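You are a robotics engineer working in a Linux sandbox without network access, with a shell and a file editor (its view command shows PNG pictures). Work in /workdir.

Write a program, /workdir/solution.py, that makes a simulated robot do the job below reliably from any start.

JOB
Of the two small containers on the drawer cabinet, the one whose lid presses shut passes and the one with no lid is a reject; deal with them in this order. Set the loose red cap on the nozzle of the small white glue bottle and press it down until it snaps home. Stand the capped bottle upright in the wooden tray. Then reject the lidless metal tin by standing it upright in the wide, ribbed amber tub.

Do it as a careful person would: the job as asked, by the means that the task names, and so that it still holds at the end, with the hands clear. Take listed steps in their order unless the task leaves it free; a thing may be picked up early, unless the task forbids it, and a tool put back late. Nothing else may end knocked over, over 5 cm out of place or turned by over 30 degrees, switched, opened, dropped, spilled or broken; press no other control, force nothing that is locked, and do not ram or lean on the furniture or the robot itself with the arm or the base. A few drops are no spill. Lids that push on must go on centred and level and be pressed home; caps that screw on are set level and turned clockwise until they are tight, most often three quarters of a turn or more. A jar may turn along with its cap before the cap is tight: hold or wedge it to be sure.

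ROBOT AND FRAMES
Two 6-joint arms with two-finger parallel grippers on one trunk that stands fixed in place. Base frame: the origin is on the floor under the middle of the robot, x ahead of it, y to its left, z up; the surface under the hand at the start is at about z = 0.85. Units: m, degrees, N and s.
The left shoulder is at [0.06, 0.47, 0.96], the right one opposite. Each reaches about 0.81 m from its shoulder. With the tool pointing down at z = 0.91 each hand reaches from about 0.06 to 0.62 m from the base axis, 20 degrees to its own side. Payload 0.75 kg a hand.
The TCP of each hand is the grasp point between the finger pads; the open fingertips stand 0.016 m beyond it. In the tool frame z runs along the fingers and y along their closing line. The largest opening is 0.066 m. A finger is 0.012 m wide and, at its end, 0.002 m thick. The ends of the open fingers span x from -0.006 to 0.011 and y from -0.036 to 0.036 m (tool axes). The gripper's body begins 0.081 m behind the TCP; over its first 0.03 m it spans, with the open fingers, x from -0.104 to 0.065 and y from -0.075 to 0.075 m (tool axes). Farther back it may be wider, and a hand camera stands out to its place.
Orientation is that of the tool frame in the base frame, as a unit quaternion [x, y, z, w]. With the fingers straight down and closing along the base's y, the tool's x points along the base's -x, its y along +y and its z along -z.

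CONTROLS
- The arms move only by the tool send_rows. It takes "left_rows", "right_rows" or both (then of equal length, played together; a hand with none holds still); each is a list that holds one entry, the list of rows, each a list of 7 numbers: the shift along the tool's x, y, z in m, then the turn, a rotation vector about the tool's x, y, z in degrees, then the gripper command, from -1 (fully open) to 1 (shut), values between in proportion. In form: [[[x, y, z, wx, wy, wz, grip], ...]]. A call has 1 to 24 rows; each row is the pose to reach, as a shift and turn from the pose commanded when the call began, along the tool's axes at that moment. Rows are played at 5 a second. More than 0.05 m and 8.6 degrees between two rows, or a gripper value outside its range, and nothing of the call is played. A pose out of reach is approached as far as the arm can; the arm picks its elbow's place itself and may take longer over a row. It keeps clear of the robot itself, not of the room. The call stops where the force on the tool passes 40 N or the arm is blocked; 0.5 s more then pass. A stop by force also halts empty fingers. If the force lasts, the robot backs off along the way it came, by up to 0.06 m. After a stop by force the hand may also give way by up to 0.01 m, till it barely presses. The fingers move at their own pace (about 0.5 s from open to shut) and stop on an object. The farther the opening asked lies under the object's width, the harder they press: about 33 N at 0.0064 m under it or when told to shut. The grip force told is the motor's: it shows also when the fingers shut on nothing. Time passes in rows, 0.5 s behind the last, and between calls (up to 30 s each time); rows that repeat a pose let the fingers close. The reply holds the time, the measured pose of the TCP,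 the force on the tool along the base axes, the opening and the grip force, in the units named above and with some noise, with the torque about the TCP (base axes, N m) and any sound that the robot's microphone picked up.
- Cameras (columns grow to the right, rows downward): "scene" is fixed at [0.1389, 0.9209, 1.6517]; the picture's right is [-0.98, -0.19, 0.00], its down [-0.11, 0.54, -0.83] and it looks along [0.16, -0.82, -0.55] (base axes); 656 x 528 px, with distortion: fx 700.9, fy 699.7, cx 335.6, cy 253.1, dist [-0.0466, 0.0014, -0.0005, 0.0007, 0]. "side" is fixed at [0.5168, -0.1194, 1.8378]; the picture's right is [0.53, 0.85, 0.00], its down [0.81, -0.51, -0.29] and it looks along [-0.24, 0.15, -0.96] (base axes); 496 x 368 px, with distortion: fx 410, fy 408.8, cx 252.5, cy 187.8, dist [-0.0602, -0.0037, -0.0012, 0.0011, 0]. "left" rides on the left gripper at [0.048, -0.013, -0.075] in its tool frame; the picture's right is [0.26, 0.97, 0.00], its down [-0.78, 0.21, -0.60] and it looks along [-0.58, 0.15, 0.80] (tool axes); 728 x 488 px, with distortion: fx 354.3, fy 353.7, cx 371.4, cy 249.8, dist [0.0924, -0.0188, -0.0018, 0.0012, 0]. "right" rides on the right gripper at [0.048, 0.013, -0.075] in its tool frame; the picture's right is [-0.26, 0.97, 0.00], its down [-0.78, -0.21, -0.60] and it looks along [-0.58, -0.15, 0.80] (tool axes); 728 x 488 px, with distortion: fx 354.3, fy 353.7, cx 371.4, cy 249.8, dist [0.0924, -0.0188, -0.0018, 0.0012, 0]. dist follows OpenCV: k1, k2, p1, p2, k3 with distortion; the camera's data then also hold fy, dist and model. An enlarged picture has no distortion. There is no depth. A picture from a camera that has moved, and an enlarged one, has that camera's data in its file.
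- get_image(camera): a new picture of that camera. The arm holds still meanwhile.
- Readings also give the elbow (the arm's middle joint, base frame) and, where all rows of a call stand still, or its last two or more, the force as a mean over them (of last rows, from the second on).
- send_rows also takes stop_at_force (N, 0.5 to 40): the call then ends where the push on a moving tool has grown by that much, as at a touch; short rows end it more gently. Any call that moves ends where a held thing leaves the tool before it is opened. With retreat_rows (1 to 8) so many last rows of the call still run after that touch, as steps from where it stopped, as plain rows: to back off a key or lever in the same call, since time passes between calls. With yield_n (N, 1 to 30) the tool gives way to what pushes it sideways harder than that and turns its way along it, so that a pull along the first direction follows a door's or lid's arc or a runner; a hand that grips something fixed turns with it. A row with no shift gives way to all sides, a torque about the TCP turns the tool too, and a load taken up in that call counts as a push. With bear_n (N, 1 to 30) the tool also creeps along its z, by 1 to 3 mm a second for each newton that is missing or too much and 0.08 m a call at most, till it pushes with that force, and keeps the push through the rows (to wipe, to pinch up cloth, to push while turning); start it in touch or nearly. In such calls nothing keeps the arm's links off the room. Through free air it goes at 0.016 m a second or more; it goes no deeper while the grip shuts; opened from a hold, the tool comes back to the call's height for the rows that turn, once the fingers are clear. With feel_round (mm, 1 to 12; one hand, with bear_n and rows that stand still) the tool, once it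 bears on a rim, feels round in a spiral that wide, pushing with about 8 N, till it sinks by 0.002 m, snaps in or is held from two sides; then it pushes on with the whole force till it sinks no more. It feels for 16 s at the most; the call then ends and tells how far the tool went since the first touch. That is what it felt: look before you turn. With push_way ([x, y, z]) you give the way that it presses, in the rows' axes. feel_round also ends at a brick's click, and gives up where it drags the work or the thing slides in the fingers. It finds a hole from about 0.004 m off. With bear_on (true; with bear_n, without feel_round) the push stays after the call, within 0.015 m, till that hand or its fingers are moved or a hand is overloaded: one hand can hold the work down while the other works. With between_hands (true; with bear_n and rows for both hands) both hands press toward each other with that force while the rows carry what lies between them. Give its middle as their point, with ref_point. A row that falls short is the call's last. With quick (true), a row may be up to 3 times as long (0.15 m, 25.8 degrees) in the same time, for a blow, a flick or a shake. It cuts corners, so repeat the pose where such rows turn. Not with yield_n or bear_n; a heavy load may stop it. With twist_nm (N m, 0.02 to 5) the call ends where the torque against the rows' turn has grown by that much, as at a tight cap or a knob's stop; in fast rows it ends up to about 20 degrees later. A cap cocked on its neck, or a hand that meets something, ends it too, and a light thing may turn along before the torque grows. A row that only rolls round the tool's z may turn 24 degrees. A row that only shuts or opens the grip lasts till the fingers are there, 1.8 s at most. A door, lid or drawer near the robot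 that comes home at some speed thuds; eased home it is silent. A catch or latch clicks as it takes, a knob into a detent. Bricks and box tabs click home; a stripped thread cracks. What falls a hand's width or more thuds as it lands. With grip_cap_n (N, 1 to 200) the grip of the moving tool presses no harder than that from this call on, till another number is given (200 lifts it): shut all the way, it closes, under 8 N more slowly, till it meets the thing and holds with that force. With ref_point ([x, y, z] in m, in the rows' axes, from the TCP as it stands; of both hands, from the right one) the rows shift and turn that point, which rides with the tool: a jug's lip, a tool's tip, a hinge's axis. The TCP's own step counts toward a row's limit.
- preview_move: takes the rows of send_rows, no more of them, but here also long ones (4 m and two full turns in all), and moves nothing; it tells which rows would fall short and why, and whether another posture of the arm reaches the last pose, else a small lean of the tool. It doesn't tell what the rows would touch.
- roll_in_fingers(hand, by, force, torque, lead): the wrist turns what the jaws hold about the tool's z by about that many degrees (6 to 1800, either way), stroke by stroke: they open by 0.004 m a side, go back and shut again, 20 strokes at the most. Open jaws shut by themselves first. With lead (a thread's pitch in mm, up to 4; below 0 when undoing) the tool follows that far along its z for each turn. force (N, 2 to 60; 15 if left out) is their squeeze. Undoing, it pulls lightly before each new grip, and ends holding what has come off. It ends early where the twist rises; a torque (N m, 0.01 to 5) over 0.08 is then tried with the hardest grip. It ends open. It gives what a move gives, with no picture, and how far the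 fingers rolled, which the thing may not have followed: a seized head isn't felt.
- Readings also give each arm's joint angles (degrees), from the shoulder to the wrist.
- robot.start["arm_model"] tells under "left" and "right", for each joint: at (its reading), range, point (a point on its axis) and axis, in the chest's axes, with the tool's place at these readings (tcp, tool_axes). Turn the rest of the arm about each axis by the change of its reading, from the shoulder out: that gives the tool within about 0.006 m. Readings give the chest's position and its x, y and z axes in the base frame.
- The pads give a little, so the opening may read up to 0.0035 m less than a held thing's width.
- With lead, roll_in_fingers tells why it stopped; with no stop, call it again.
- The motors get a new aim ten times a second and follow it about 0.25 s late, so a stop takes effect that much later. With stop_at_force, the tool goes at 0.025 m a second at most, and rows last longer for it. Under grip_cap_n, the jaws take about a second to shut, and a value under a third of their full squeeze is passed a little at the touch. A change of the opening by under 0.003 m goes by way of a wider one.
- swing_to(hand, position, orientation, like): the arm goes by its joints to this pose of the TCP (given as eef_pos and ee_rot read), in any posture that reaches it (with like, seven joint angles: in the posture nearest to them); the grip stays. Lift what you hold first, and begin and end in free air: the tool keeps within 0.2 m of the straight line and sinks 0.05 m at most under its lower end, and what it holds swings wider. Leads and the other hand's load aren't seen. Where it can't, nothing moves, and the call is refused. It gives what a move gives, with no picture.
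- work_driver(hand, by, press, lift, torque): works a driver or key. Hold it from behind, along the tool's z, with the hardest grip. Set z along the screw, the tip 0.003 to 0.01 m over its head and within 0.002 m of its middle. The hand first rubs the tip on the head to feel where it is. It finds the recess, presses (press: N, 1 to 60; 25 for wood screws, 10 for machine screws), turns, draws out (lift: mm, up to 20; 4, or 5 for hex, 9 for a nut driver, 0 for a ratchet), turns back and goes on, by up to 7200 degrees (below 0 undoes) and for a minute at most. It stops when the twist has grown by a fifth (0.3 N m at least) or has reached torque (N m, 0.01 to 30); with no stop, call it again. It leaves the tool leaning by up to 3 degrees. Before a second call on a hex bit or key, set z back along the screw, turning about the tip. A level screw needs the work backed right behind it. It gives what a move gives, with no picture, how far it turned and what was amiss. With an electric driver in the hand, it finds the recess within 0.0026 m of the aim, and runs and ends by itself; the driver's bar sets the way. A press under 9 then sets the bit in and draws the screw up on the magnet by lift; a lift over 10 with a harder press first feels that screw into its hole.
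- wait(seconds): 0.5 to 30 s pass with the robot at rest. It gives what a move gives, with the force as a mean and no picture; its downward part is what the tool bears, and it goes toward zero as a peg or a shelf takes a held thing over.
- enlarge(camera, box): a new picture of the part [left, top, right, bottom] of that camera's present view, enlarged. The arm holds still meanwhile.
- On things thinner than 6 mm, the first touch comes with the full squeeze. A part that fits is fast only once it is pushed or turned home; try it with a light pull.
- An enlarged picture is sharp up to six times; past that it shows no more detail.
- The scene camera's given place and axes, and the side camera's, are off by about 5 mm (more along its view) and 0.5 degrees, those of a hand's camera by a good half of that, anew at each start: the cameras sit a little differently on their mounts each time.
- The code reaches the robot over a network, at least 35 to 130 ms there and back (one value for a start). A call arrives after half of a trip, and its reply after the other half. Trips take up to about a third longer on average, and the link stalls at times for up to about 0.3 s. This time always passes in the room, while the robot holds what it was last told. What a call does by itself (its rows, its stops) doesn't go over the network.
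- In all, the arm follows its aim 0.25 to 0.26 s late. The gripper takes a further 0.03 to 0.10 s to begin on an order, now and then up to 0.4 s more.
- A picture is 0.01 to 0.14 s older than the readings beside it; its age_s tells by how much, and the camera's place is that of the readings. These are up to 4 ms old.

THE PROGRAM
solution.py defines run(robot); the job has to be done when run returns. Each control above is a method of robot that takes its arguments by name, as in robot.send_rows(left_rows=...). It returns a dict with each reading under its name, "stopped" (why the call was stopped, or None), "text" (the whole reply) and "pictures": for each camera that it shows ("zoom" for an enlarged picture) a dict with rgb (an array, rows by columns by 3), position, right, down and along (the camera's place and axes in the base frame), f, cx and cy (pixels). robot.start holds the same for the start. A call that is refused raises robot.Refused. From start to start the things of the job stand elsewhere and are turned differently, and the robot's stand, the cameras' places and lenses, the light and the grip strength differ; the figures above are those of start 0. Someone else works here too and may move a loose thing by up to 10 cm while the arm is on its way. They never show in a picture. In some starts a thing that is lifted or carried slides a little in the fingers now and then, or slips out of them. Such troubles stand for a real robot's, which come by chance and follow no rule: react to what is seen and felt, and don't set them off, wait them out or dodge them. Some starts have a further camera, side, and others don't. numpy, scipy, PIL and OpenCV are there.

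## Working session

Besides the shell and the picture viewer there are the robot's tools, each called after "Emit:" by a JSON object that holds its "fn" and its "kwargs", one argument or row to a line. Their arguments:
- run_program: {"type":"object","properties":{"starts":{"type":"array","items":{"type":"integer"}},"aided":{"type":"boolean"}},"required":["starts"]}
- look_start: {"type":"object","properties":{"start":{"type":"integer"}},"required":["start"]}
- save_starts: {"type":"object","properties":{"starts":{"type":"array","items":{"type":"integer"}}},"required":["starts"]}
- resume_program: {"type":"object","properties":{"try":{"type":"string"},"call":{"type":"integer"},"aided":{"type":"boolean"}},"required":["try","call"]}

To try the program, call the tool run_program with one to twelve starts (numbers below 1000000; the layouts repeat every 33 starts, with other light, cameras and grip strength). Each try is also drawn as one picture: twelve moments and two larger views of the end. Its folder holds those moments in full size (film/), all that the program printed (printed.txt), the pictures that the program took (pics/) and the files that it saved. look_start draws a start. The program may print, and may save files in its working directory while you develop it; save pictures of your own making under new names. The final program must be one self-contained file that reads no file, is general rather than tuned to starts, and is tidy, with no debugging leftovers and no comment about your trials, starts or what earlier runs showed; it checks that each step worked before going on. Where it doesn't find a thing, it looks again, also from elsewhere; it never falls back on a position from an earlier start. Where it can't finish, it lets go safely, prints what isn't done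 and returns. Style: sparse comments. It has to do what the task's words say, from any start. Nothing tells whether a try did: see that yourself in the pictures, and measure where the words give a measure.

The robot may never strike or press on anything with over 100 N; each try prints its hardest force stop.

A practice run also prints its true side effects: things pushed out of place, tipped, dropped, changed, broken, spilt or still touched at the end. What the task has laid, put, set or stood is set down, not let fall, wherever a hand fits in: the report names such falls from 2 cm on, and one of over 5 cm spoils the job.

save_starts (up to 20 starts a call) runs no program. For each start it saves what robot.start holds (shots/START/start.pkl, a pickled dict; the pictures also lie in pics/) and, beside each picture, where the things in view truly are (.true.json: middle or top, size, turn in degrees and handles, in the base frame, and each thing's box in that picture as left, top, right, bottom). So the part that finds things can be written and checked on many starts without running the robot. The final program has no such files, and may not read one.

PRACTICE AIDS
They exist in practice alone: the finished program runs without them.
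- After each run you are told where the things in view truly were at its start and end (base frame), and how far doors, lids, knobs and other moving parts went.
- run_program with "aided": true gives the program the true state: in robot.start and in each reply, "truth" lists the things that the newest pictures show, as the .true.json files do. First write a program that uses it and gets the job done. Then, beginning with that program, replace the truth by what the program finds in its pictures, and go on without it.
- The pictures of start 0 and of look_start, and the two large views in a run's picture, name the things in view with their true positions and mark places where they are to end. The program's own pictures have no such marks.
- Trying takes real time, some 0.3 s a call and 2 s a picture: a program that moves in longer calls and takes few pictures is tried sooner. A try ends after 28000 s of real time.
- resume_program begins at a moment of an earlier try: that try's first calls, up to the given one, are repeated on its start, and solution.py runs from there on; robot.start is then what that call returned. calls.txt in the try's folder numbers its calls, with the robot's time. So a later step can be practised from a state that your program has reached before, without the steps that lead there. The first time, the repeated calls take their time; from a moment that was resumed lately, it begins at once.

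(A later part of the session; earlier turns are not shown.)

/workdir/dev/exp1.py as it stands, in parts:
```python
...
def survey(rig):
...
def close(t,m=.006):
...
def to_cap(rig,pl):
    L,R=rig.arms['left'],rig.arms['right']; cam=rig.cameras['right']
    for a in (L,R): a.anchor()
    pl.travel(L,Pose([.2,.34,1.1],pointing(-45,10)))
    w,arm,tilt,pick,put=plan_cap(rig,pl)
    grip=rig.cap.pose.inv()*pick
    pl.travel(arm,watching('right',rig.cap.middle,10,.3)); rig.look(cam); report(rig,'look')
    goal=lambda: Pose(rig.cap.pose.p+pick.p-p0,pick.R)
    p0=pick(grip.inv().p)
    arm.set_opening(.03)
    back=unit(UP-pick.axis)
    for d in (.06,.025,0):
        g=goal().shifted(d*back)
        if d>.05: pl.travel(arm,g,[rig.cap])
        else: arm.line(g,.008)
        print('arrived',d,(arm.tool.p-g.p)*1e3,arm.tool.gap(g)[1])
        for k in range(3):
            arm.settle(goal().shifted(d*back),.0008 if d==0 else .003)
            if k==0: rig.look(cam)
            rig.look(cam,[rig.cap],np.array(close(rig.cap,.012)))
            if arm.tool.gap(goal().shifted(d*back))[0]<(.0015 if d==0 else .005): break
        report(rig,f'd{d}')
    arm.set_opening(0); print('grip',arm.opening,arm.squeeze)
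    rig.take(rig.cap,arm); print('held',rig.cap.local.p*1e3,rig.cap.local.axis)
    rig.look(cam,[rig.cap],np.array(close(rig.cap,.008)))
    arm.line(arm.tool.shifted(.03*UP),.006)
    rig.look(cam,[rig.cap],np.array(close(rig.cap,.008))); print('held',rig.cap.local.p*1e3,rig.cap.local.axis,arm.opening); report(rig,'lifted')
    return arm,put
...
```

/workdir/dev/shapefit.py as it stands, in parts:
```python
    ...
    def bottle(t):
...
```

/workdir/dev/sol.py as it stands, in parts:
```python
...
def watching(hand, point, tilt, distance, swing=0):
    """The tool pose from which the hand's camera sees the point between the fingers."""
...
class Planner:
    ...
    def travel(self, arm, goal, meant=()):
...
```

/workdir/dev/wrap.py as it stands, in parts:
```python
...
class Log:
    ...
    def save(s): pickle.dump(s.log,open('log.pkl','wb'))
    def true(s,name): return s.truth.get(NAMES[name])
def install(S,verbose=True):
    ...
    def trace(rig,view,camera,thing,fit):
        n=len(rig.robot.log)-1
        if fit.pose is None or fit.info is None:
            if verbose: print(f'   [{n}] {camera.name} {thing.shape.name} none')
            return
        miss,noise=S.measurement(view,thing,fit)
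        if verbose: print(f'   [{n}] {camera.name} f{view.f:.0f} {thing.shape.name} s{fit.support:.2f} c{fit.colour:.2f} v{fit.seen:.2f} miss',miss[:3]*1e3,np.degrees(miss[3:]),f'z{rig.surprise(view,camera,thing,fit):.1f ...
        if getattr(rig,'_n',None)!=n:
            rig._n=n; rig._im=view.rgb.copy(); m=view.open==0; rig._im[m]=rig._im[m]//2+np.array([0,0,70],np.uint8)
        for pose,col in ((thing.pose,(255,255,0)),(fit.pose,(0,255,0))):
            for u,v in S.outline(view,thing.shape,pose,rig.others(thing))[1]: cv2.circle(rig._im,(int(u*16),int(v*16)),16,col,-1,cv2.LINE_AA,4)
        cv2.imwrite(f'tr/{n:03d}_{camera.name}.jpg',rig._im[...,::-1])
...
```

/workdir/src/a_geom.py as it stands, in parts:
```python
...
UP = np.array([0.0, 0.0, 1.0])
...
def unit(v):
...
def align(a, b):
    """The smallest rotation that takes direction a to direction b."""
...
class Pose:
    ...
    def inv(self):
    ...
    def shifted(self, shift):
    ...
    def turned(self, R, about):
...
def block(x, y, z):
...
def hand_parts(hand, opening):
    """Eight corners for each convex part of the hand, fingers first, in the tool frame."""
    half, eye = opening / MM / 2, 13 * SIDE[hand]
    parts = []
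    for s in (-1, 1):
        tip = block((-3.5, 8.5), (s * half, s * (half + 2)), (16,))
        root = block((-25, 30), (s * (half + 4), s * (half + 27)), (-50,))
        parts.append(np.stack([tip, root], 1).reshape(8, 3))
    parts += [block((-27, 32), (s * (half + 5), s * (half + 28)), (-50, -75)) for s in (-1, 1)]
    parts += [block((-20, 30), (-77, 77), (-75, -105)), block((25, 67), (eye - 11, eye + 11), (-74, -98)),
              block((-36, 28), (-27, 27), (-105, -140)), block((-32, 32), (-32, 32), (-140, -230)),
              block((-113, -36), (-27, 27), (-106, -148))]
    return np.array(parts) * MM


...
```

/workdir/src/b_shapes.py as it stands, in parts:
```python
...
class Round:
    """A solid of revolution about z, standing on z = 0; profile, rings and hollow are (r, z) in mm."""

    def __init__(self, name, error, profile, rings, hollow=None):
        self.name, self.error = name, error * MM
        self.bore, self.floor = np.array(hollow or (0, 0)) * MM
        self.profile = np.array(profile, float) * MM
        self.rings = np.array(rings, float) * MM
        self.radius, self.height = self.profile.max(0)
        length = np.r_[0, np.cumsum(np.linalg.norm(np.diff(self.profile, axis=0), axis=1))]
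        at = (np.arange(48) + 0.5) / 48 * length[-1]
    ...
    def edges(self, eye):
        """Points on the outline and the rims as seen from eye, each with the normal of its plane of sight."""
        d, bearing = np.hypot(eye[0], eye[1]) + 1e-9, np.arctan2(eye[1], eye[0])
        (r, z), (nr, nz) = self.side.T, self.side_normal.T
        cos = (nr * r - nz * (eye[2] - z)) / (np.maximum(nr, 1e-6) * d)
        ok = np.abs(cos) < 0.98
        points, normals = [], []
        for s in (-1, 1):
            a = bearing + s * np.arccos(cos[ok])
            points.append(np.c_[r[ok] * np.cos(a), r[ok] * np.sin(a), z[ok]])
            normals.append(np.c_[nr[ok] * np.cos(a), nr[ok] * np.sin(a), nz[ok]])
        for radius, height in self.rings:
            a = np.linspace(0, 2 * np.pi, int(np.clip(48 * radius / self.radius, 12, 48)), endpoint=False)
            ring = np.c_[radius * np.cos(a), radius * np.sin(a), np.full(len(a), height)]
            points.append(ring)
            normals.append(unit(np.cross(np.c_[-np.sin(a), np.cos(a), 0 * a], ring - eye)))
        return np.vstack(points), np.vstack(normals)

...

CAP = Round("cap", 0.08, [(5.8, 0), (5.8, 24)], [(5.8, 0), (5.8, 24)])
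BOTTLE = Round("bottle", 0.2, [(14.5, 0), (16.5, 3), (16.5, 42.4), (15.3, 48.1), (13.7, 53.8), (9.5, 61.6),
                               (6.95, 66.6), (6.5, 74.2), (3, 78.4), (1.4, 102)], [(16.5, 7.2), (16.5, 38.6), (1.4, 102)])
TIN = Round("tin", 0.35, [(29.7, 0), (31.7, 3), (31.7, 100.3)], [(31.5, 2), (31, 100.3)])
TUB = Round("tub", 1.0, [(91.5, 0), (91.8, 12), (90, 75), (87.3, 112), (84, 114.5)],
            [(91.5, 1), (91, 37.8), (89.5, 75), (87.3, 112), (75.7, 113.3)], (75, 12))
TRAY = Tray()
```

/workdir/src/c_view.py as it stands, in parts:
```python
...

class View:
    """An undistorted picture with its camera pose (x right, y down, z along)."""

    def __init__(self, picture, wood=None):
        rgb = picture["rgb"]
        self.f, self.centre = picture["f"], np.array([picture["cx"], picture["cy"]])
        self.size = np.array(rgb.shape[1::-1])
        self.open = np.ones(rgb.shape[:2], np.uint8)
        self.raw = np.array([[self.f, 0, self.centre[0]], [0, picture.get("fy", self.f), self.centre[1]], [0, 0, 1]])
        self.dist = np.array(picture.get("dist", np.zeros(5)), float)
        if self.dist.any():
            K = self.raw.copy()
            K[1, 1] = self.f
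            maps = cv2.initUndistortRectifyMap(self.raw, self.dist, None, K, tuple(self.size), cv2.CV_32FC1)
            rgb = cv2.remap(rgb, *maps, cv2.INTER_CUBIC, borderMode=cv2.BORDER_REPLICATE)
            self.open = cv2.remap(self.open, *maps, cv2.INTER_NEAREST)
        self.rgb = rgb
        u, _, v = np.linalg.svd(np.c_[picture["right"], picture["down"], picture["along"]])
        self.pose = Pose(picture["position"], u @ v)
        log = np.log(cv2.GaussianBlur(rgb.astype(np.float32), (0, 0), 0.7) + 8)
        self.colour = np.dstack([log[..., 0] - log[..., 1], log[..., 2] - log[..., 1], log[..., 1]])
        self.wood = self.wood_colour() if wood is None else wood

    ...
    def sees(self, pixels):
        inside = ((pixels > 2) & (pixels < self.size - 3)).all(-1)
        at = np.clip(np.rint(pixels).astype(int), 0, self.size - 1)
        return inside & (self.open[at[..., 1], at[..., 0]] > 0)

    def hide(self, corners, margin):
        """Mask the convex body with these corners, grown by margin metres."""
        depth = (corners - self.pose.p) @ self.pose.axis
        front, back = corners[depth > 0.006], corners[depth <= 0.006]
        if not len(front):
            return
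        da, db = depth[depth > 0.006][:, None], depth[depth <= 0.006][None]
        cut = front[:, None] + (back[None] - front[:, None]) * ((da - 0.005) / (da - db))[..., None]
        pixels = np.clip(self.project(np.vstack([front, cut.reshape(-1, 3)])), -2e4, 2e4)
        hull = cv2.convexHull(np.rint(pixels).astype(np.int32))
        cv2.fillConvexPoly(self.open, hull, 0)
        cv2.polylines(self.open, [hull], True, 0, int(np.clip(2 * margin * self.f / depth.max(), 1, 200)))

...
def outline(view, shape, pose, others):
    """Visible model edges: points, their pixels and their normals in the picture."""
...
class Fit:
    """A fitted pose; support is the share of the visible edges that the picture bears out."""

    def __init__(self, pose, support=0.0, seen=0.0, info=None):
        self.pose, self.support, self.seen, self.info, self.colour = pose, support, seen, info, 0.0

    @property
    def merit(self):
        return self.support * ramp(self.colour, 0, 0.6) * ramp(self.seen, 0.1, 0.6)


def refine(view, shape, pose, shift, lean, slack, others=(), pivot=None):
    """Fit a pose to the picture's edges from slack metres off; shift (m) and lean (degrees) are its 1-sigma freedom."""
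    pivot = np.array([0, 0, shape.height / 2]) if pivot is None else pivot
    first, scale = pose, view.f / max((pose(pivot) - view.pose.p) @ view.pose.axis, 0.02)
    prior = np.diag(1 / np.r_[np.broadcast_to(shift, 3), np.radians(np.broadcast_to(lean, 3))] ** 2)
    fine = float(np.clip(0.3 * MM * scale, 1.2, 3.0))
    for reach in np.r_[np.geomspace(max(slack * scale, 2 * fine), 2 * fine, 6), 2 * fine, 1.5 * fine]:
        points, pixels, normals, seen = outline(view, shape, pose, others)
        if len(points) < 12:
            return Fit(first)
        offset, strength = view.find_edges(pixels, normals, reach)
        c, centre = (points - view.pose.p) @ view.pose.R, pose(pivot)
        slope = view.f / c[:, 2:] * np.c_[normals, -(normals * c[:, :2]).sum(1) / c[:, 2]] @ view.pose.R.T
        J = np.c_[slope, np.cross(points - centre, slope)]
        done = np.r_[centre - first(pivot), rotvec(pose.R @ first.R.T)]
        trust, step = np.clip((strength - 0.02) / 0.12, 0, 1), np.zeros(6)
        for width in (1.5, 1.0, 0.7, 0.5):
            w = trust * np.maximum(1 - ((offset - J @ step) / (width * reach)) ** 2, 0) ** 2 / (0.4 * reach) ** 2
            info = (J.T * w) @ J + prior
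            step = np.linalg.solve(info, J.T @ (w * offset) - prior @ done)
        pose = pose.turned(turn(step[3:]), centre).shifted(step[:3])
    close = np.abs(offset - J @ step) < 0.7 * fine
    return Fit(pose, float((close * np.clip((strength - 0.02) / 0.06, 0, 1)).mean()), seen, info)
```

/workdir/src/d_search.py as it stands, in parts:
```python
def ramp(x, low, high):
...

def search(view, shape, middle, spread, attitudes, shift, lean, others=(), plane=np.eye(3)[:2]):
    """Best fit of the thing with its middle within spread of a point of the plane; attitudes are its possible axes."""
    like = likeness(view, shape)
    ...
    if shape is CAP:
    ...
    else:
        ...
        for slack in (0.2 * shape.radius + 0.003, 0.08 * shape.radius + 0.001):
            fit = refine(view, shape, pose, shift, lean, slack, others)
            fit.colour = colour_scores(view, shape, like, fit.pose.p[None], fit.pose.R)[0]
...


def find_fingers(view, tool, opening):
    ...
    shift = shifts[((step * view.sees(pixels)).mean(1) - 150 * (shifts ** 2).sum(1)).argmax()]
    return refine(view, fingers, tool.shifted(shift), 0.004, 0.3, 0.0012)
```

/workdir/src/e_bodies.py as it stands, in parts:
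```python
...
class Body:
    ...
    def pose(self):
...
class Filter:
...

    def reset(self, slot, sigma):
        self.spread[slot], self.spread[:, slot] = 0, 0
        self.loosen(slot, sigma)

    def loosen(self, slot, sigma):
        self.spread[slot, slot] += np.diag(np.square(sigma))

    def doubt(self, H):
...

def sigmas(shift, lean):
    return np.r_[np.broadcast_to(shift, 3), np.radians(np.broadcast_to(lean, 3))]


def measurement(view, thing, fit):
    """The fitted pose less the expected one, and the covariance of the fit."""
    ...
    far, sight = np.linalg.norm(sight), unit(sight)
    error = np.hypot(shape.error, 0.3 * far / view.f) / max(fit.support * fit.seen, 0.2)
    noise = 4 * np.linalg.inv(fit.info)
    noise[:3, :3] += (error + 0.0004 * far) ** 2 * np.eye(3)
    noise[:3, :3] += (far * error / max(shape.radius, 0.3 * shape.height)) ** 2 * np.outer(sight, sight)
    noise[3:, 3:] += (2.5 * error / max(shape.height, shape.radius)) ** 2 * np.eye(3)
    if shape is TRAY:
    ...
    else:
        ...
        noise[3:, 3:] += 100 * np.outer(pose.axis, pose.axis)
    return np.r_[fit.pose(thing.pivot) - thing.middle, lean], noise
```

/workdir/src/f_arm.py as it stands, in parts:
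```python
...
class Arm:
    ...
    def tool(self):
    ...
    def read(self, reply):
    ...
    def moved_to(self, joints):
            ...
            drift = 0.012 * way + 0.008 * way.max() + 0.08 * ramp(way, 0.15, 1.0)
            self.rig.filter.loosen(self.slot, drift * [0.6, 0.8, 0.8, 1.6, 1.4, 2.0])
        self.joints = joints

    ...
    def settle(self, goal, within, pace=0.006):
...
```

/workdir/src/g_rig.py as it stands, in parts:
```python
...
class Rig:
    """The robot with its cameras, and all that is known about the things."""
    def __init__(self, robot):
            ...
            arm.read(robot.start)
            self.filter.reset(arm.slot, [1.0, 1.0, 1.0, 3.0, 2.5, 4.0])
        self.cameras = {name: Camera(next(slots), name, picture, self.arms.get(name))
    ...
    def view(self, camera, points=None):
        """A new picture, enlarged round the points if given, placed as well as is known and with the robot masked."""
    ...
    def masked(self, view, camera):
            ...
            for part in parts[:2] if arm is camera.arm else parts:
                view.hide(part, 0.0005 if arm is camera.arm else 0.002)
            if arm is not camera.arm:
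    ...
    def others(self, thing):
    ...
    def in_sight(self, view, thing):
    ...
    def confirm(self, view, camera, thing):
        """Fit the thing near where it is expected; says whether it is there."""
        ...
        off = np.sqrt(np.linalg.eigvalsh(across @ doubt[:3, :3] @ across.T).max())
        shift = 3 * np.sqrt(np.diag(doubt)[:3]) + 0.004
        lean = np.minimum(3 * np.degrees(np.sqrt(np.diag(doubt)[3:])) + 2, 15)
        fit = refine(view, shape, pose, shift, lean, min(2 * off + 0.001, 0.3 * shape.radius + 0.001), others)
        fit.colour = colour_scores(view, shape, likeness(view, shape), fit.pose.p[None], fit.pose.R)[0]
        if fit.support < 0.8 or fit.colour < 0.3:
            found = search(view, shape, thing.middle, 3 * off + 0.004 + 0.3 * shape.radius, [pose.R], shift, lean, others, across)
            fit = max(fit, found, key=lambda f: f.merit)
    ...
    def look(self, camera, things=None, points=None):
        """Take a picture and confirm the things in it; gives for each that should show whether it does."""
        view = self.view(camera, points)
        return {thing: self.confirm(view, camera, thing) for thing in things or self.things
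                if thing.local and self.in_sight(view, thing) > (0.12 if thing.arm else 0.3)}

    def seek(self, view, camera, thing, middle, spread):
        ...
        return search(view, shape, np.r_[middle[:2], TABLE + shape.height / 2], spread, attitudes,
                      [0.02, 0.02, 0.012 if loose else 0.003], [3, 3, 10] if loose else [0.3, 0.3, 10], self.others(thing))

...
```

View /workdir/v/a.png

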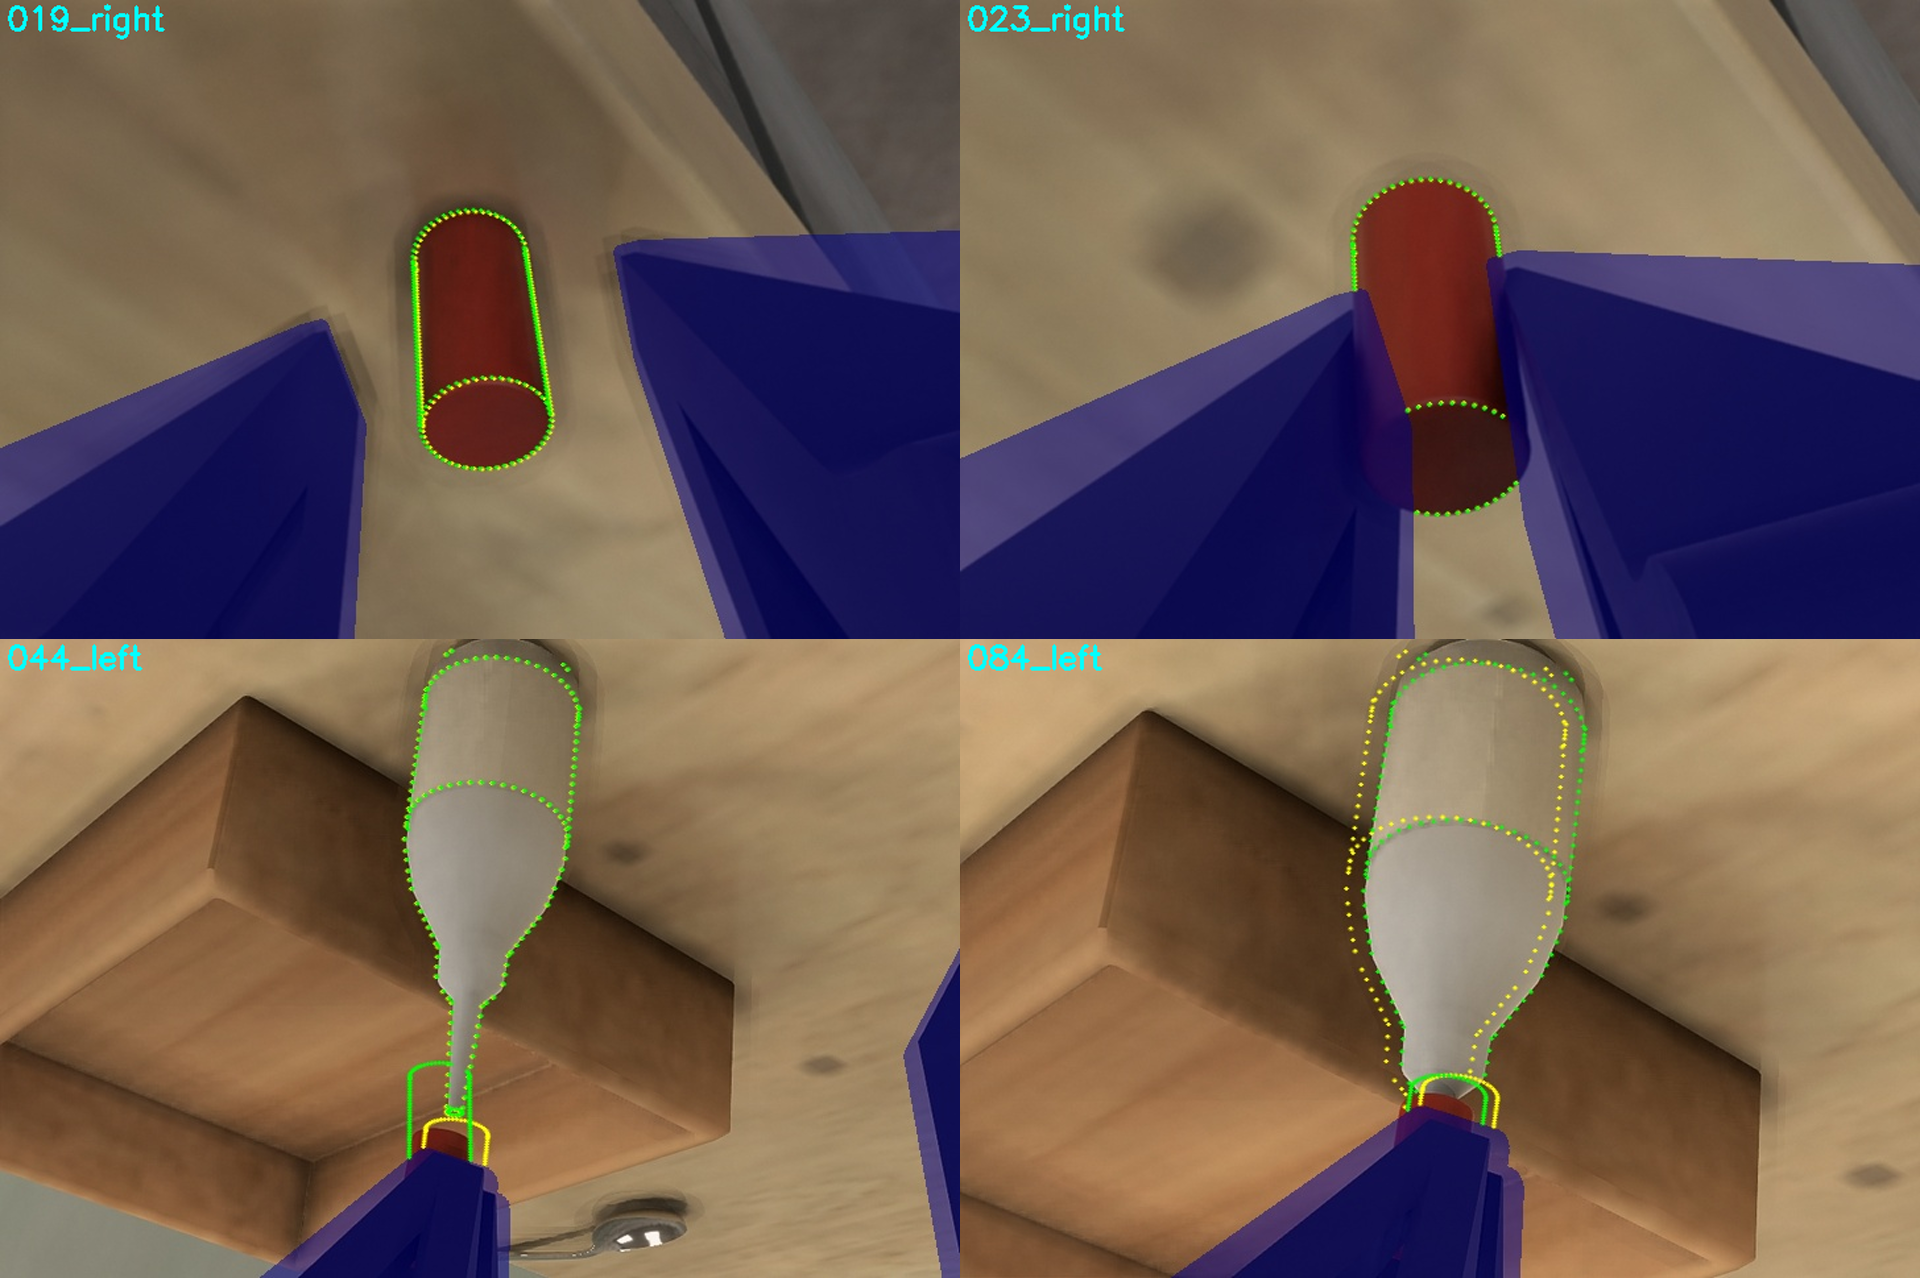

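View /workdir/v/b.png

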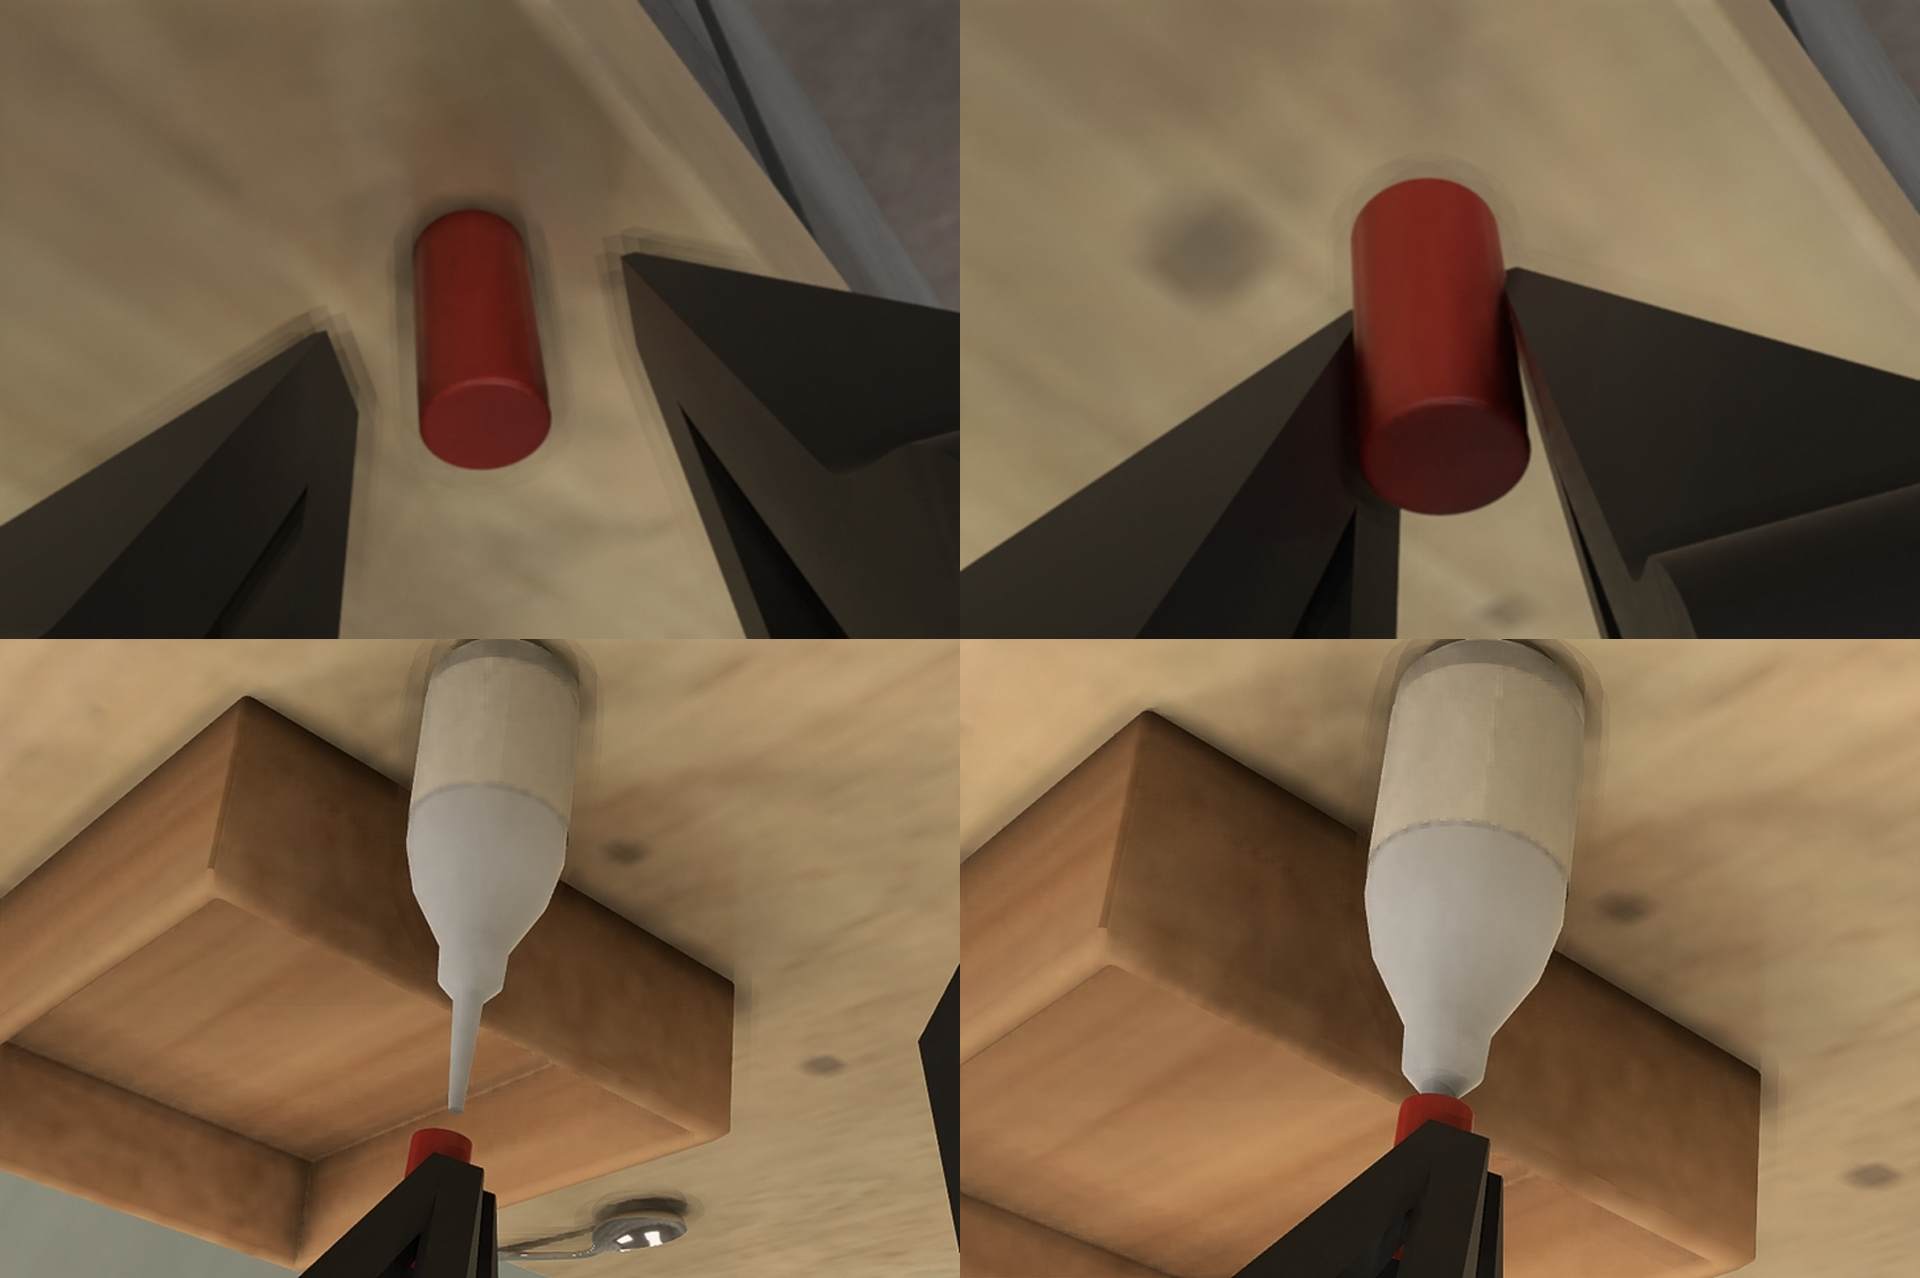

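```bash
cd /workdir/dev; cat shapefit.py t_hand.py t_cam.py
```

```text
from viz import *
def tagged(sh,eye):
    """edge points with fixed indexing"""
    d,b=np.hypot(eye[0],eye[1]),np.arctan2(eye[1],eye[0]); P,N=[],[]
    pr=sh.profile
    for i in range(len(pr)-1):
        t=(np.arange(sh.cnt[i])+.5)/sh.cnt[i]; rz=pr[i]+t[:,None]*(pr[i+1]-pr[i]); s=unit(pr[i+1]-pr[i]); nr,nz=s[1],-s[0]
        cos=(nr*rz[:,0]-nz*(eye[2]-rz[:,1]))/(max(nr,1e-6)*d); cos=np.where(abs(cos)<.97,cos,np.nan)
        for k in(-1,1):
            a=b+k*np.arccos(cos); P.append(np.c_[rz[:,0]*np.cos(a),rz[:,0]*np.sin(a),rz[:,1]]); N.append(np.c_[nr*np.cos(a),nr*np.sin(a),nz+0*a])
    for r,z in sh.rings:
        a=np.linspace(0,2*np.pi,40,endpoint=False); ring=np.c_[r*np.cos(a),r*np.sin(a),z+0*a]; P.append(ring); N.append(unit(np.cross(np.c_[-np.sin(a),np.cos(a),0*a],ring-eye)))
    return np.vstack(P),np.vstack(N)
def fitshape(make,th,sig,views,its=8,reach0=1.5e-3,reach1=.4e-3):
    th0=th=np.array(th,float); cnt=np.maximum(3,np.linalg.norm(np.diff(make(th).profile,axis=0),axis=1)/make(th).height*70).astype(int)
    def mk(t): s=make(t); s.cnt=cnt; return s
    poses=[p for v,p,sp in views]
    for it in range(its):
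        sh=mk(th); n=len(th); H=np.zeros((n+6*len(views),)*2); g=np.zeros(len(H)); H[:n,:n]=np.diag(1/np.array(sig)**2); g[:n]=-(th-th0)/np.array(sig)**2; res=[]
        for k,(v,p0,sp) in enumerate(views):
            pose=poses[k]; eye=pose.inv()(v.pose.p); P,N=tagged(sh,eye); ok=np.isfinite(P).all(1); P=pose(np.nan_to_num(P)); px=v.project(P)
            ok&=v.sees(px)&~hidden(P,v.pose.p,[(sh,pose)]); m=unit((N@pose.R.T@v.pose.R)[:,:2])[ok]; sc=v.f/((pose.p-v.pose.p)@v.pose.axis)
            reach=max(2.5,np.geomspace(reach0,reach1,its)[it]*sc); off,st=v.find_edges(px[ok],m,reach)
            J=np.zeros((ok.sum(),n+6))
            for j in range(n):
                t=th.copy(); t[j]+=.01; J[:,j]=np.nan_to_num(((v.project(pose(tagged(mk(t),eye)[0]))-px)[ok]*m).sum(1)/.01)
            J[:,:n]=np.clip(J[:,:n],-3*sc*1e-3,3*sc*1e-3)
            c=(P[ok]-v.pose.p)@v.pose.R; sl=v.f/c[:,2:]*np.c_[m,-(m*c[:,:2]).sum(1)/c[:,2]]@v.pose.R.T; ce=pose([0,0,sh.height/2])
            J[:,n:]=np.c_[sl,np.cross(P[ok]-ce,sl)]
            w=np.clip((st-.02)/.12,0,1)/(1+(off/(.4*reach))**2)**2/1.5**2; idx=np.r_[np.arange(n),n+6*k+np.arange(6)]
            H[np.ix_(idx,idx)]+=(J.T*w)@J; g[idx]+=J.T@(w*off); pr=1/np.r_[[sp[0]]*3,[np.radians(sp[1])]*3]**2; i6=idx[n:]
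            H[i6,i6]+=pr; g[i6]-=pr*np.r_[ce-p0([0,0,sh.height/2]),rotvec(pose.R@p0.R.T)]; res+=list(np.abs(off[st>.08])/sc*1e3)
        x=np.linalg.solve(H,g); th=th+x[:n]
        poses=[p.turned(turn(x[n+6*k+3:n+6*k+6]),p([0,0,sh.height/2])).shifted(x[n+6*k:n+6*k+3]) for k,p in enumerate(poses)]
    print('median res mm',np.median(res)); return th,poses
if __name__=='__main__':
    D=pickle.load(open('D.pkl','rb'))
    def views(n,zoom=True,minseen=.7):
        out=[]
        for d in D:
            pic=d['zpic'] if zoom else d['pic']
            if pic is None or d['sup']<.55: continue
            v=mkview(d['r'],d['h'],pic); p=d['E'].inv()*tpose(d['T'],n); px=v.project(p(SH[n].hull()))
            if v.sees(px).mean()<minseen or np.ptp(px,axis=0).max()<(100 if n!='cap' else 60): continue
            f=refine(v,SH[n],p,.003,1,.002 if n in('cap','bottle') else .005)
            if f.support>.4: out.append((v,f.pose,(.004,1.5)))
        print(n,len(out)); return out
    L=loadlog('005'); T=tdict(L[0][2]['truth'])
    def sc(n,i): v=View(L[i][2]['pictures']['zoom']); return [(v,refine(v,SH[n],tpose(T,n).shifted([.006,-.003,0]),.02,.3,.006).pose,(.01,.3))]
    def bottle(t):
        return Round('b',[(t[0],0),(t[1],3),(t[1],t[2]),(t[3],t[4]),(t[5],t[6]),(t[7],t[8]),(t[9],t[10]),(t[11],t[12]),(t[13],t[14]),(t[15],t[16])],[(t[1],t[17]),(t[1],t[18]),(t[11],t[12]),(t[15],t[16])])
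    th=[14.5,16.3,42,15.3,48,12.5,56,9.5,61.5,6.8,66,6.8,73.5,3,77,1.4,102.8,38,6]
    V=views('bottle')+sc('bottle',1); th,ps=fitshape(bottle,th,[.01]+[2]*18,V,its=14); print(th); b=bottle(th); print(b.profile*1e3,b.rings*1e3)
    ims=[draw(V[k][0],[(b,ps[k])],crop=(b,ps[k]),size=490) for k in (1,3,6,-1)]
    cap=lambda t:Round('c',[(t[0],0),(t[0],t[1]-.4)],[(t[2],0),(t[3],t[1])])
    V=views('cap'); th,ps=fitshape(cap,[6,24,6,5.8],[.5]*4,V,reach0=.6e-3,reach1=.3e-3); print(th)
    tin=lambda t:Round('c',[(t[0]-2,0),(t[0],3),(t[0],t[1])],[(t[2],t[4]),(t[3],t[1])])
    V=views('tin')+views('tin',False)+sc('tin',2); th,ps=fitshape(tin,[31.8,100,31,31.4,1],[1]*5,V,reach1=.7e-3); print(th)
    tub=lambda t:Round('c',[(t[0],0),(t[1],12),(t[2],t[9]),(t[3],t[4]),(t[3]-3,t[6])],[(t[0],1),(t[3],t[4]),(t[5],t[6]),(t[7],t[8]),(t[10],t[11])])
    V=views('tub',False,.5)+sc('tub',3); th,ps=fitshape(tub,[89,92,91,88,112,76,113,90,38,85,90,76],[3]*12,V,its=14,reach0=6e-3,reach1=2e-3); print(th); b=tub(th)
    ims+=[draw(V[k][0],[(b,ps[k])],crop=(b,ps[k]),size=490) for k in (1,-4,-2,-1)]
    sheet(ims,4,'../v/a.png')
from viz import *; import time,sys
D=[]
for run in ('006_start1/','006_start15'):
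    L=pickle.load(open(f'/workdir/runs/{run}/log.pkl','rb')); T=tdict(L[0][2]['truth']); last=None
    for i,(n,k,r,note) in enumerate(L):
        if 'left_eef_pos' in r: last=r
        if n!='get_image': continue
        h=k['camera']; v=mkview(last,h,r['pictures'][h]); fits={}
        for name,sh in SH.items():
            tp=tpose(T,name); oth=[]
            f=search(v,sh,tp.p+[0,0,sh.height/2],0.05,[np.eye(3)],.015,[3,3,4],oth)
            if f.merit>.3: fits[name]=f
        z=mkview(last,h,L[i+1][2]['pictures']['zoom'],v.wood) if L[i+1][0]=='enlarge' else None
        D.append(dict(run=run,i=i,h=h,r=last,pic=r['pictures'][h],zpic=L[i+1][2]['pictures']['zoom'] if z else None,fits={k:f for k,f in fits.items()},T=T,cmd=note))
        print(run[-3:],i,h,v.wood,' '.join(f'{n}:{f.merit:.2f}' for n,f in fits.items()))
pickle.dump(D,open('D.pkl','wb'))
ims=[]
for d in D[:28:2]+D[28:30]:
    v=mkview(d['r'],d['h'],d['pic']); ims.append(draw(v,[(SH[n],f.pose) for n,f in d['fits'].items()]))
sheet(ims,4,'../v/a.png',w=490)
from viz import *
D=pickle.load(open('D.pkl','rb')); rng=np.random.default_rng(0); prev={}
for d in D:
    h=d['h']; v=mkview(d['r'],h,d['pic']); tool=rpose(d['r'],h); items=[(SH[n],tpose(d['T'],n)) for n in SH]
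    key=(d['run'],h); inits=[]
    for k in range(8 if key in prev else 30):
        if key in prev: w,t=prev[key]; w=w+rng.normal(0,.02,3)*(k>0); t=t+rng.normal(0,.003,3)*(k>0)
        else: w=rng.normal(0,.045,3); t=rng.normal(0,.004,3)
        inits.append(tool*Pose(t,turn(w))*tool.inv())
    E,sup=camfit(v,items,tool,inits); d['E']=E; d['sup']=sup
    X=tool.inv()*E*tool
    if sup>.55: prev[key]=(rotvec(X.R),X.p)
    q=np.array(d['r'][h+'_joint angles'])[[0,1,3,4,5,6]]
    print(d['run'][-3:],h[0],'%.2f'%sup,np.round(q).astype(int),'rot tool',np.degrees(rotvec(X.R)).round(1),'dp tool',(X.p*1e3).round(1),'dp world',(tool.R@X.p*1e3).round(1))
pickle.dump(D,open('D.pkl','wb'))
```

```bash
cd /workdir; python - <<'E'
def sub(f,*pairs):
    s=open(f).read()
    for a,b in zip(pairs[::2],pairs[1::2]):
        assert a in s,(f,a); s=s.replace(a,b)
    open(f,'w').write(s)
sub('src/b_shapes.py',
'''    """A solid of revolution about z, standing on z = 0; profile, rings and hollow are (r, z) in mm."""
''','''    """A solid of revolution about z, standing on z = 0, in mm: profile and hollow are (r, z); rings are
    (r, z, rounding), where a rounded rim faces up (+) or down (-) and shows only in outline."""
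''',
'''        for radius, height in self.rings:
            a = np.linspace(0, 2 * np.pi, int(np.clip(48 * radius / self.radius, 12, 48)), endpoint=False)
            ring = np.c_[radius * np.cos(a), radius * np.sin(a), np.full(len(a), height)]
            points.append(ring)
            normals.append(unit(np.cross(np.c_[-np.sin(a), np.cos(a), 0 * a], ring - eye)))
''','''        for radius, height, rounding in self.rings:
            a = np.linspace(0, 2 * np.pi, int(np.clip(48 * radius / self.radius, 12, 48)), endpoint=False)
            ring = np.c_[radius * np.cos(a), radius * np.sin(a), np.full(len(a), height)]
            normal = unit(np.cross(np.c_[-np.sin(a), np.cos(a), 0 * a], ring - eye))
            normal *= np.sign((normal * ring)[:, :2].sum(1, keepdims=True) + 1e-12)
            ok = normal[:, 2] * rounding >= 0
            points.append((ring + abs(rounding) * normal)[ok])
            normals.append(normal[ok])
''',
"[(5.8, 0), (5.8, 24)], [(5.8, 0), (5.8, 24)])","[(5.9, 0), (5.9, 24)], [(5.4, 0.5, -0.5), (5.4, 23.5, 0.5)])",
"[(16.5, 7.2), (16.5, 38.6), (1.4, 102)]","[(16.5, 7.2, 0), (16.5, 38.6, 0), (1.4, 102, 0)]",
"[(31.5, 2), (31, 100.3)]","[(31.5, 2, 0), (31, 100.3, 0)]",
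"[(91.5, 1), (91, 37.8), (89.5, 75), (87.3, 112), (75.7, 113.3)]","[(91.5, 1, 0), (91, 37.8, 0), (89.5, 75, 0), (87.3, 112, 0), (75.7, 113.3, 0)]")
sub('src/a_geom.py',
'''        tip = block((-3.5, 8.5), (s * half, s * (half + 2)), (16,))
        root = block((-25, 30), (s * (half + 4), s * (half + 27)), (-50,))''',
'''        tip = block((-2.6, 7.8), (s * half, s * (half + 2.4)), (16,))
        root = block((-25.5, 24), (s * (half + 5), s * (half + 30)), (-50,))''')
sub('src/c_view.py',
"self.open = np.ones(rgb.shape[:2], np.uint8)","self.open, self.needs = np.full(rgb.shape[:2], FREE, np.uint8), FREE",
"class View:","HIDDEN, OWN_FINGERS, FREE = range(3)\n\n\nclass View:",
"(self.open[at[..., 1], at[..., 0]] > 0)","(self.open[at[..., 1], at[..., 0]] >= self.needs)",
"def hide(self, corners, margin):","def hide(self, corners, margin, level=HIDDEN):",
'''        cv2.fillConvexPoly(self.open, hull, 0)
        cv2.polylines(self.open, [hull], True, 0, int(np.clip(2 * margin * self.f / depth.max(), 1, 200)))''',
'''        mask = cv2.fillConvexPoly(np.full_like(self.open, FREE), hull, level)
        cv2.polylines(mask, [hull], True, level, int(np.clip(2 * margin * self.f / depth.max(), 1, 200)))
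        self.open = np.minimum(self.open, mask)''',
'''    """A fitted pose; support is the share of the visible edges that the picture bears out."""

    def __init__(self, pose, support=0.0, seen=0.0, info=None):
        self.pose, self.support, self.seen, self.info, self.colour = pose, support, seen, info, 0.0
''','''    """A fitted pose; support is the share of the visible edges that the picture bears out.
    The edges alone would move it on by pull, with the covariance scatter."""

    def __init__(self, pose, support=0.0, seen=0.0, pull=None, scatter=None):
        self.pose, self.support, self.seen, self.pull, self.scatter = pose, support, seen, pull, scatter
        self.colour = 0.0
''',
'''def refine(view, shape, pose, shift, lean, slack, others=(), pivot=None):
    """Fit a pose to the picture's edges from slack metres off; shift (m) and lean (degrees) are its 1-sigma freedom."""
    pivot = np.array([0, 0, shape.height / 2]) if pivot is None else pivot
''','''def freedom(shift, lean):
    """The covariance of a pose that may be off by shift metres and lean degrees."""
    return np.diag(np.r_[np.broadcast_to(shift, 3), np.radians(np.broadcast_to(lean, 3))] ** 2)


def refine(view, shape, pose, doubt, slack, others=()):
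    """Fit a pose, whose covariance is doubt, to the picture's edges from slack metres off."""
    pivot, prior = np.array([0, 0, shape.height / 2]), np.linalg.inv(doubt)
''',
"    prior = np.diag(1 / np.r_[np.broadcast_to(shift, 3), np.radians(np.broadcast_to(lean, 3))] ** 2)\n","",
'''            info = (J.T * w) @ J + prior
            step = np.linalg.solve(info, J.T @ (w * offset) - prior @ done)
''','''            step = np.linalg.solve((J.T * w) @ J + prior, J.T @ (w * offset) - prior @ done)
''',
'''    close = np.abs(offset - J @ step) < 0.7 * fine
    return Fit(pose, float((close * np.clip((strength - 0.02) / 0.06, 0, 1)).mean()), seen, info)
''','''    rest = offset - J @ step
    support = ((np.abs(rest) < 0.7 * fine) * ramp(strength, 0.02, 0.08)).mean()
    scatter = np.linalg.inv((J.T * w) @ J + np.linalg.inv(freedom(0.1, 40)))
    return Fit(pose, support, seen, scatter @ J.T @ (w * rest), scatter)
''')
sub('src/d_search.py',
"def search(view, shape, middle, spread, attitudes, shift, lean, others=(), plane=np.eye(3)[:2]):","def search(view, shape, middle, spread, attitudes, doubt, others=(), plane=np.eye(3)[:2]):",
"refine(view, shape, pose, shift, lean, slack, others)","refine(view, shape, pose, doubt, slack, others)",
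"tool.shifted(shift), 0.004, 0.3, 0.0012)","tool.shifted(shift), freedom(0.004, 0.3), 0.0012)")
sub('src/e_bodies.py',
'''    def reset(self, slot, sigma):
        self.spread[slot], self.spread[:, slot] = 0, 0
        self.loosen(slot, sigma)

    def loosen(self, slot, sigma):
        self.spread[slot, slot] += np.diag(np.square(sigma))
''','''    def reset(self, slot, doubt):
        self.spread[slot], self.spread[:, slot] = 0, 0
        self.loosen(slot, doubt)

    def loosen(self, slot, doubt):
        self.spread[slot, slot] += doubt
''',
'''def sigmas(shift, lean):
    return np.r_[np.broadcast_to(shift, 3), np.radians(np.broadcast_to(lean, 3))]


''','',
"0.3 * far / view.f) / max(fit.support * fit.seen, 0.2)","0.45 * far / view.f) / max(fit.support, 0.3)",
"4 * np.linalg.inv(fit.info)","4 * fit.scatter",
"max(shape.radius, 0.3 * shape.height)) ** 2","max(shape.radius, 0.3 * shape.height) / max(fit.seen, 0.1)) ** 2",
"(2.5 * error / max(shape.height, shape.radius)) ** 2","(2.5 * error / max(shape.height, shape.radius) / max(fit.seen, 0.1)) ** 2",
"thing.middle, lean], noise","thing.middle, lean] + fit.pull, noise")
sub('src/f_arm.py',"drift * [0.6, 0.8, 0.8, 1.6, 1.4, 2.0])","np.diag(drift * [0.6, 0.8, 0.8, 1.6, 1.4, 2.0]) ** 2)")
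sub('src/g_rig.py',"sigmas(","freedom(","[1.0, 1.0, 1.0, 3.0, 2.5, 4.0])","np.diag([1.0, 1.0, 1.0, 3.0, 2.5, 4.0]) ** 2)",
"view.hide(part, 0.0005 if arm is camera.arm else 0.002)","view.hide(part, 0.0005, OWN_FINGERS if arm is camera.arm else HIDDEN)",
'''        shift = 3 * np.sqrt(np.diag(doubt)[:3]) + 0.004
        lean = np.minimum(3 * np.degrees(np.sqrt(np.diag(doubt)[3:])) + 2, 15)
        fit = refine(view, shape, pose, shift, lean, min(''','''        doubt = 4 * doubt + freedom(0.002, 1.5)
        fit = refine(view, shape, pose, doubt, min(''',
"[pose.R], shift, lean, others, across)","[pose.R], doubt, others, across)",
"[0.02, 0.02, 0.012 if loose else 0.003], [3, 3, 10] if loose else [0.3, 0.3, 10], self.others(thing))","freedom([0.02, 0.02, 0.012 if loose else 0.003], [3, 3, 10] if loose else [0.3, 0.3, 10]), self.others(thing))",
'''        view = self.view(camera, points)
        return {thing: self.confirm(view, camera, thing) for thing in things or self.things
                if thing.local and self.in_sight(view, thing) > (0.12 if thing.arm else 0.3)}
''','''        view, found = self.view(camera, points), {}
        for thing in things or self.things:
            view.needs = OWN_FINGERS if thing.arm and thing.arm is camera.arm else FREE
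            if thing.local and self.in_sight(view, thing) > (0.12 if thing.arm else 0.3):
                found[thing] = self.confirm(view, camera, thing)
        return found
''')
sub('dev/wrap.py',"fit.info is None","fit.pull is None","view.open==0","view.open<view.needs")
open('dev/sub.py','w').write('''def sub(f,*pairs):
    f='/workdir/src/'+f if '/' not in f else f
    s=open(f).read()
    for a,b in zip(pairs[::2],pairs[1::2]):
        assert a in s,(f,a); s=s.replace(a,b)
    open(f,'w').write(s)
''')
E
sed -i 's/view.open==0/view.open<2/g' dev/viz.py
sh dev/build.sh; cat > dev/exp3.py <<'E'
from exp1 import *
def run(robot):
    robot=wrap.Log(robot); wrap.install(S)
    try:
        rig=Rig(robot); pl=Planner(rig); survey(rig)
        arm,put=to_cap(rig,pl); cam=rig.cameras['right']; L=rig.arms['left']
        def over(h):
            b=rig.bottle.pose; t=Pose(put.p,put.R); c=t*rig.cap.local
            t=t.turned(align(c.axis,UP),c.p); return t.shifted(b([0,0,.102+h])-c.p)
        pl.travel(arm,over(.03)); rig.look(cam)
        pl.travel(L,watching('left',rig.bottle.pose([0,0,.08]),35,.26)); rig.look(rig.cameras['left'])
        both=lambda: np.array(close(rig.cap)+close(rig.bottle))
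        def look():
            rig.look(cam,[rig.cap],np.array(close(rig.cap,.001)))
            for c in ('right','left'):
                rig.look(rig.cameras[c],[rig.bottle,rig.cap] if c=='left' else [rig.bottle],both()); print('rel',c,rig.bottle.pose.inv()(rig.cap.pose.p)*1e3,np.degrees(rig.cap.pose.axis),'true',(np.array(robot.true('cap')['centre'])-robot.true('bottle')['centre'])*1e3+[0,0,40],robot.true('cap')['tilt'])
        for h in (.012,.004):
            arm.settle(over(h),.0007); print('  settled',h,(arm.tool.p-over(h).p)*1e3); look()
        rig.view(rig.cameras['left'],np.array(close(rig.cap))); rig.view(rig.cameras['scene'],both())
    finally: robot.save()
E
sed -i 's/close(rig.cap,.012)/close(rig.cap,.003)/; s/close(rig.cap,.008)/close(rig.cap,.002)/' dev/exp1.py
```

```text
(no output)
```

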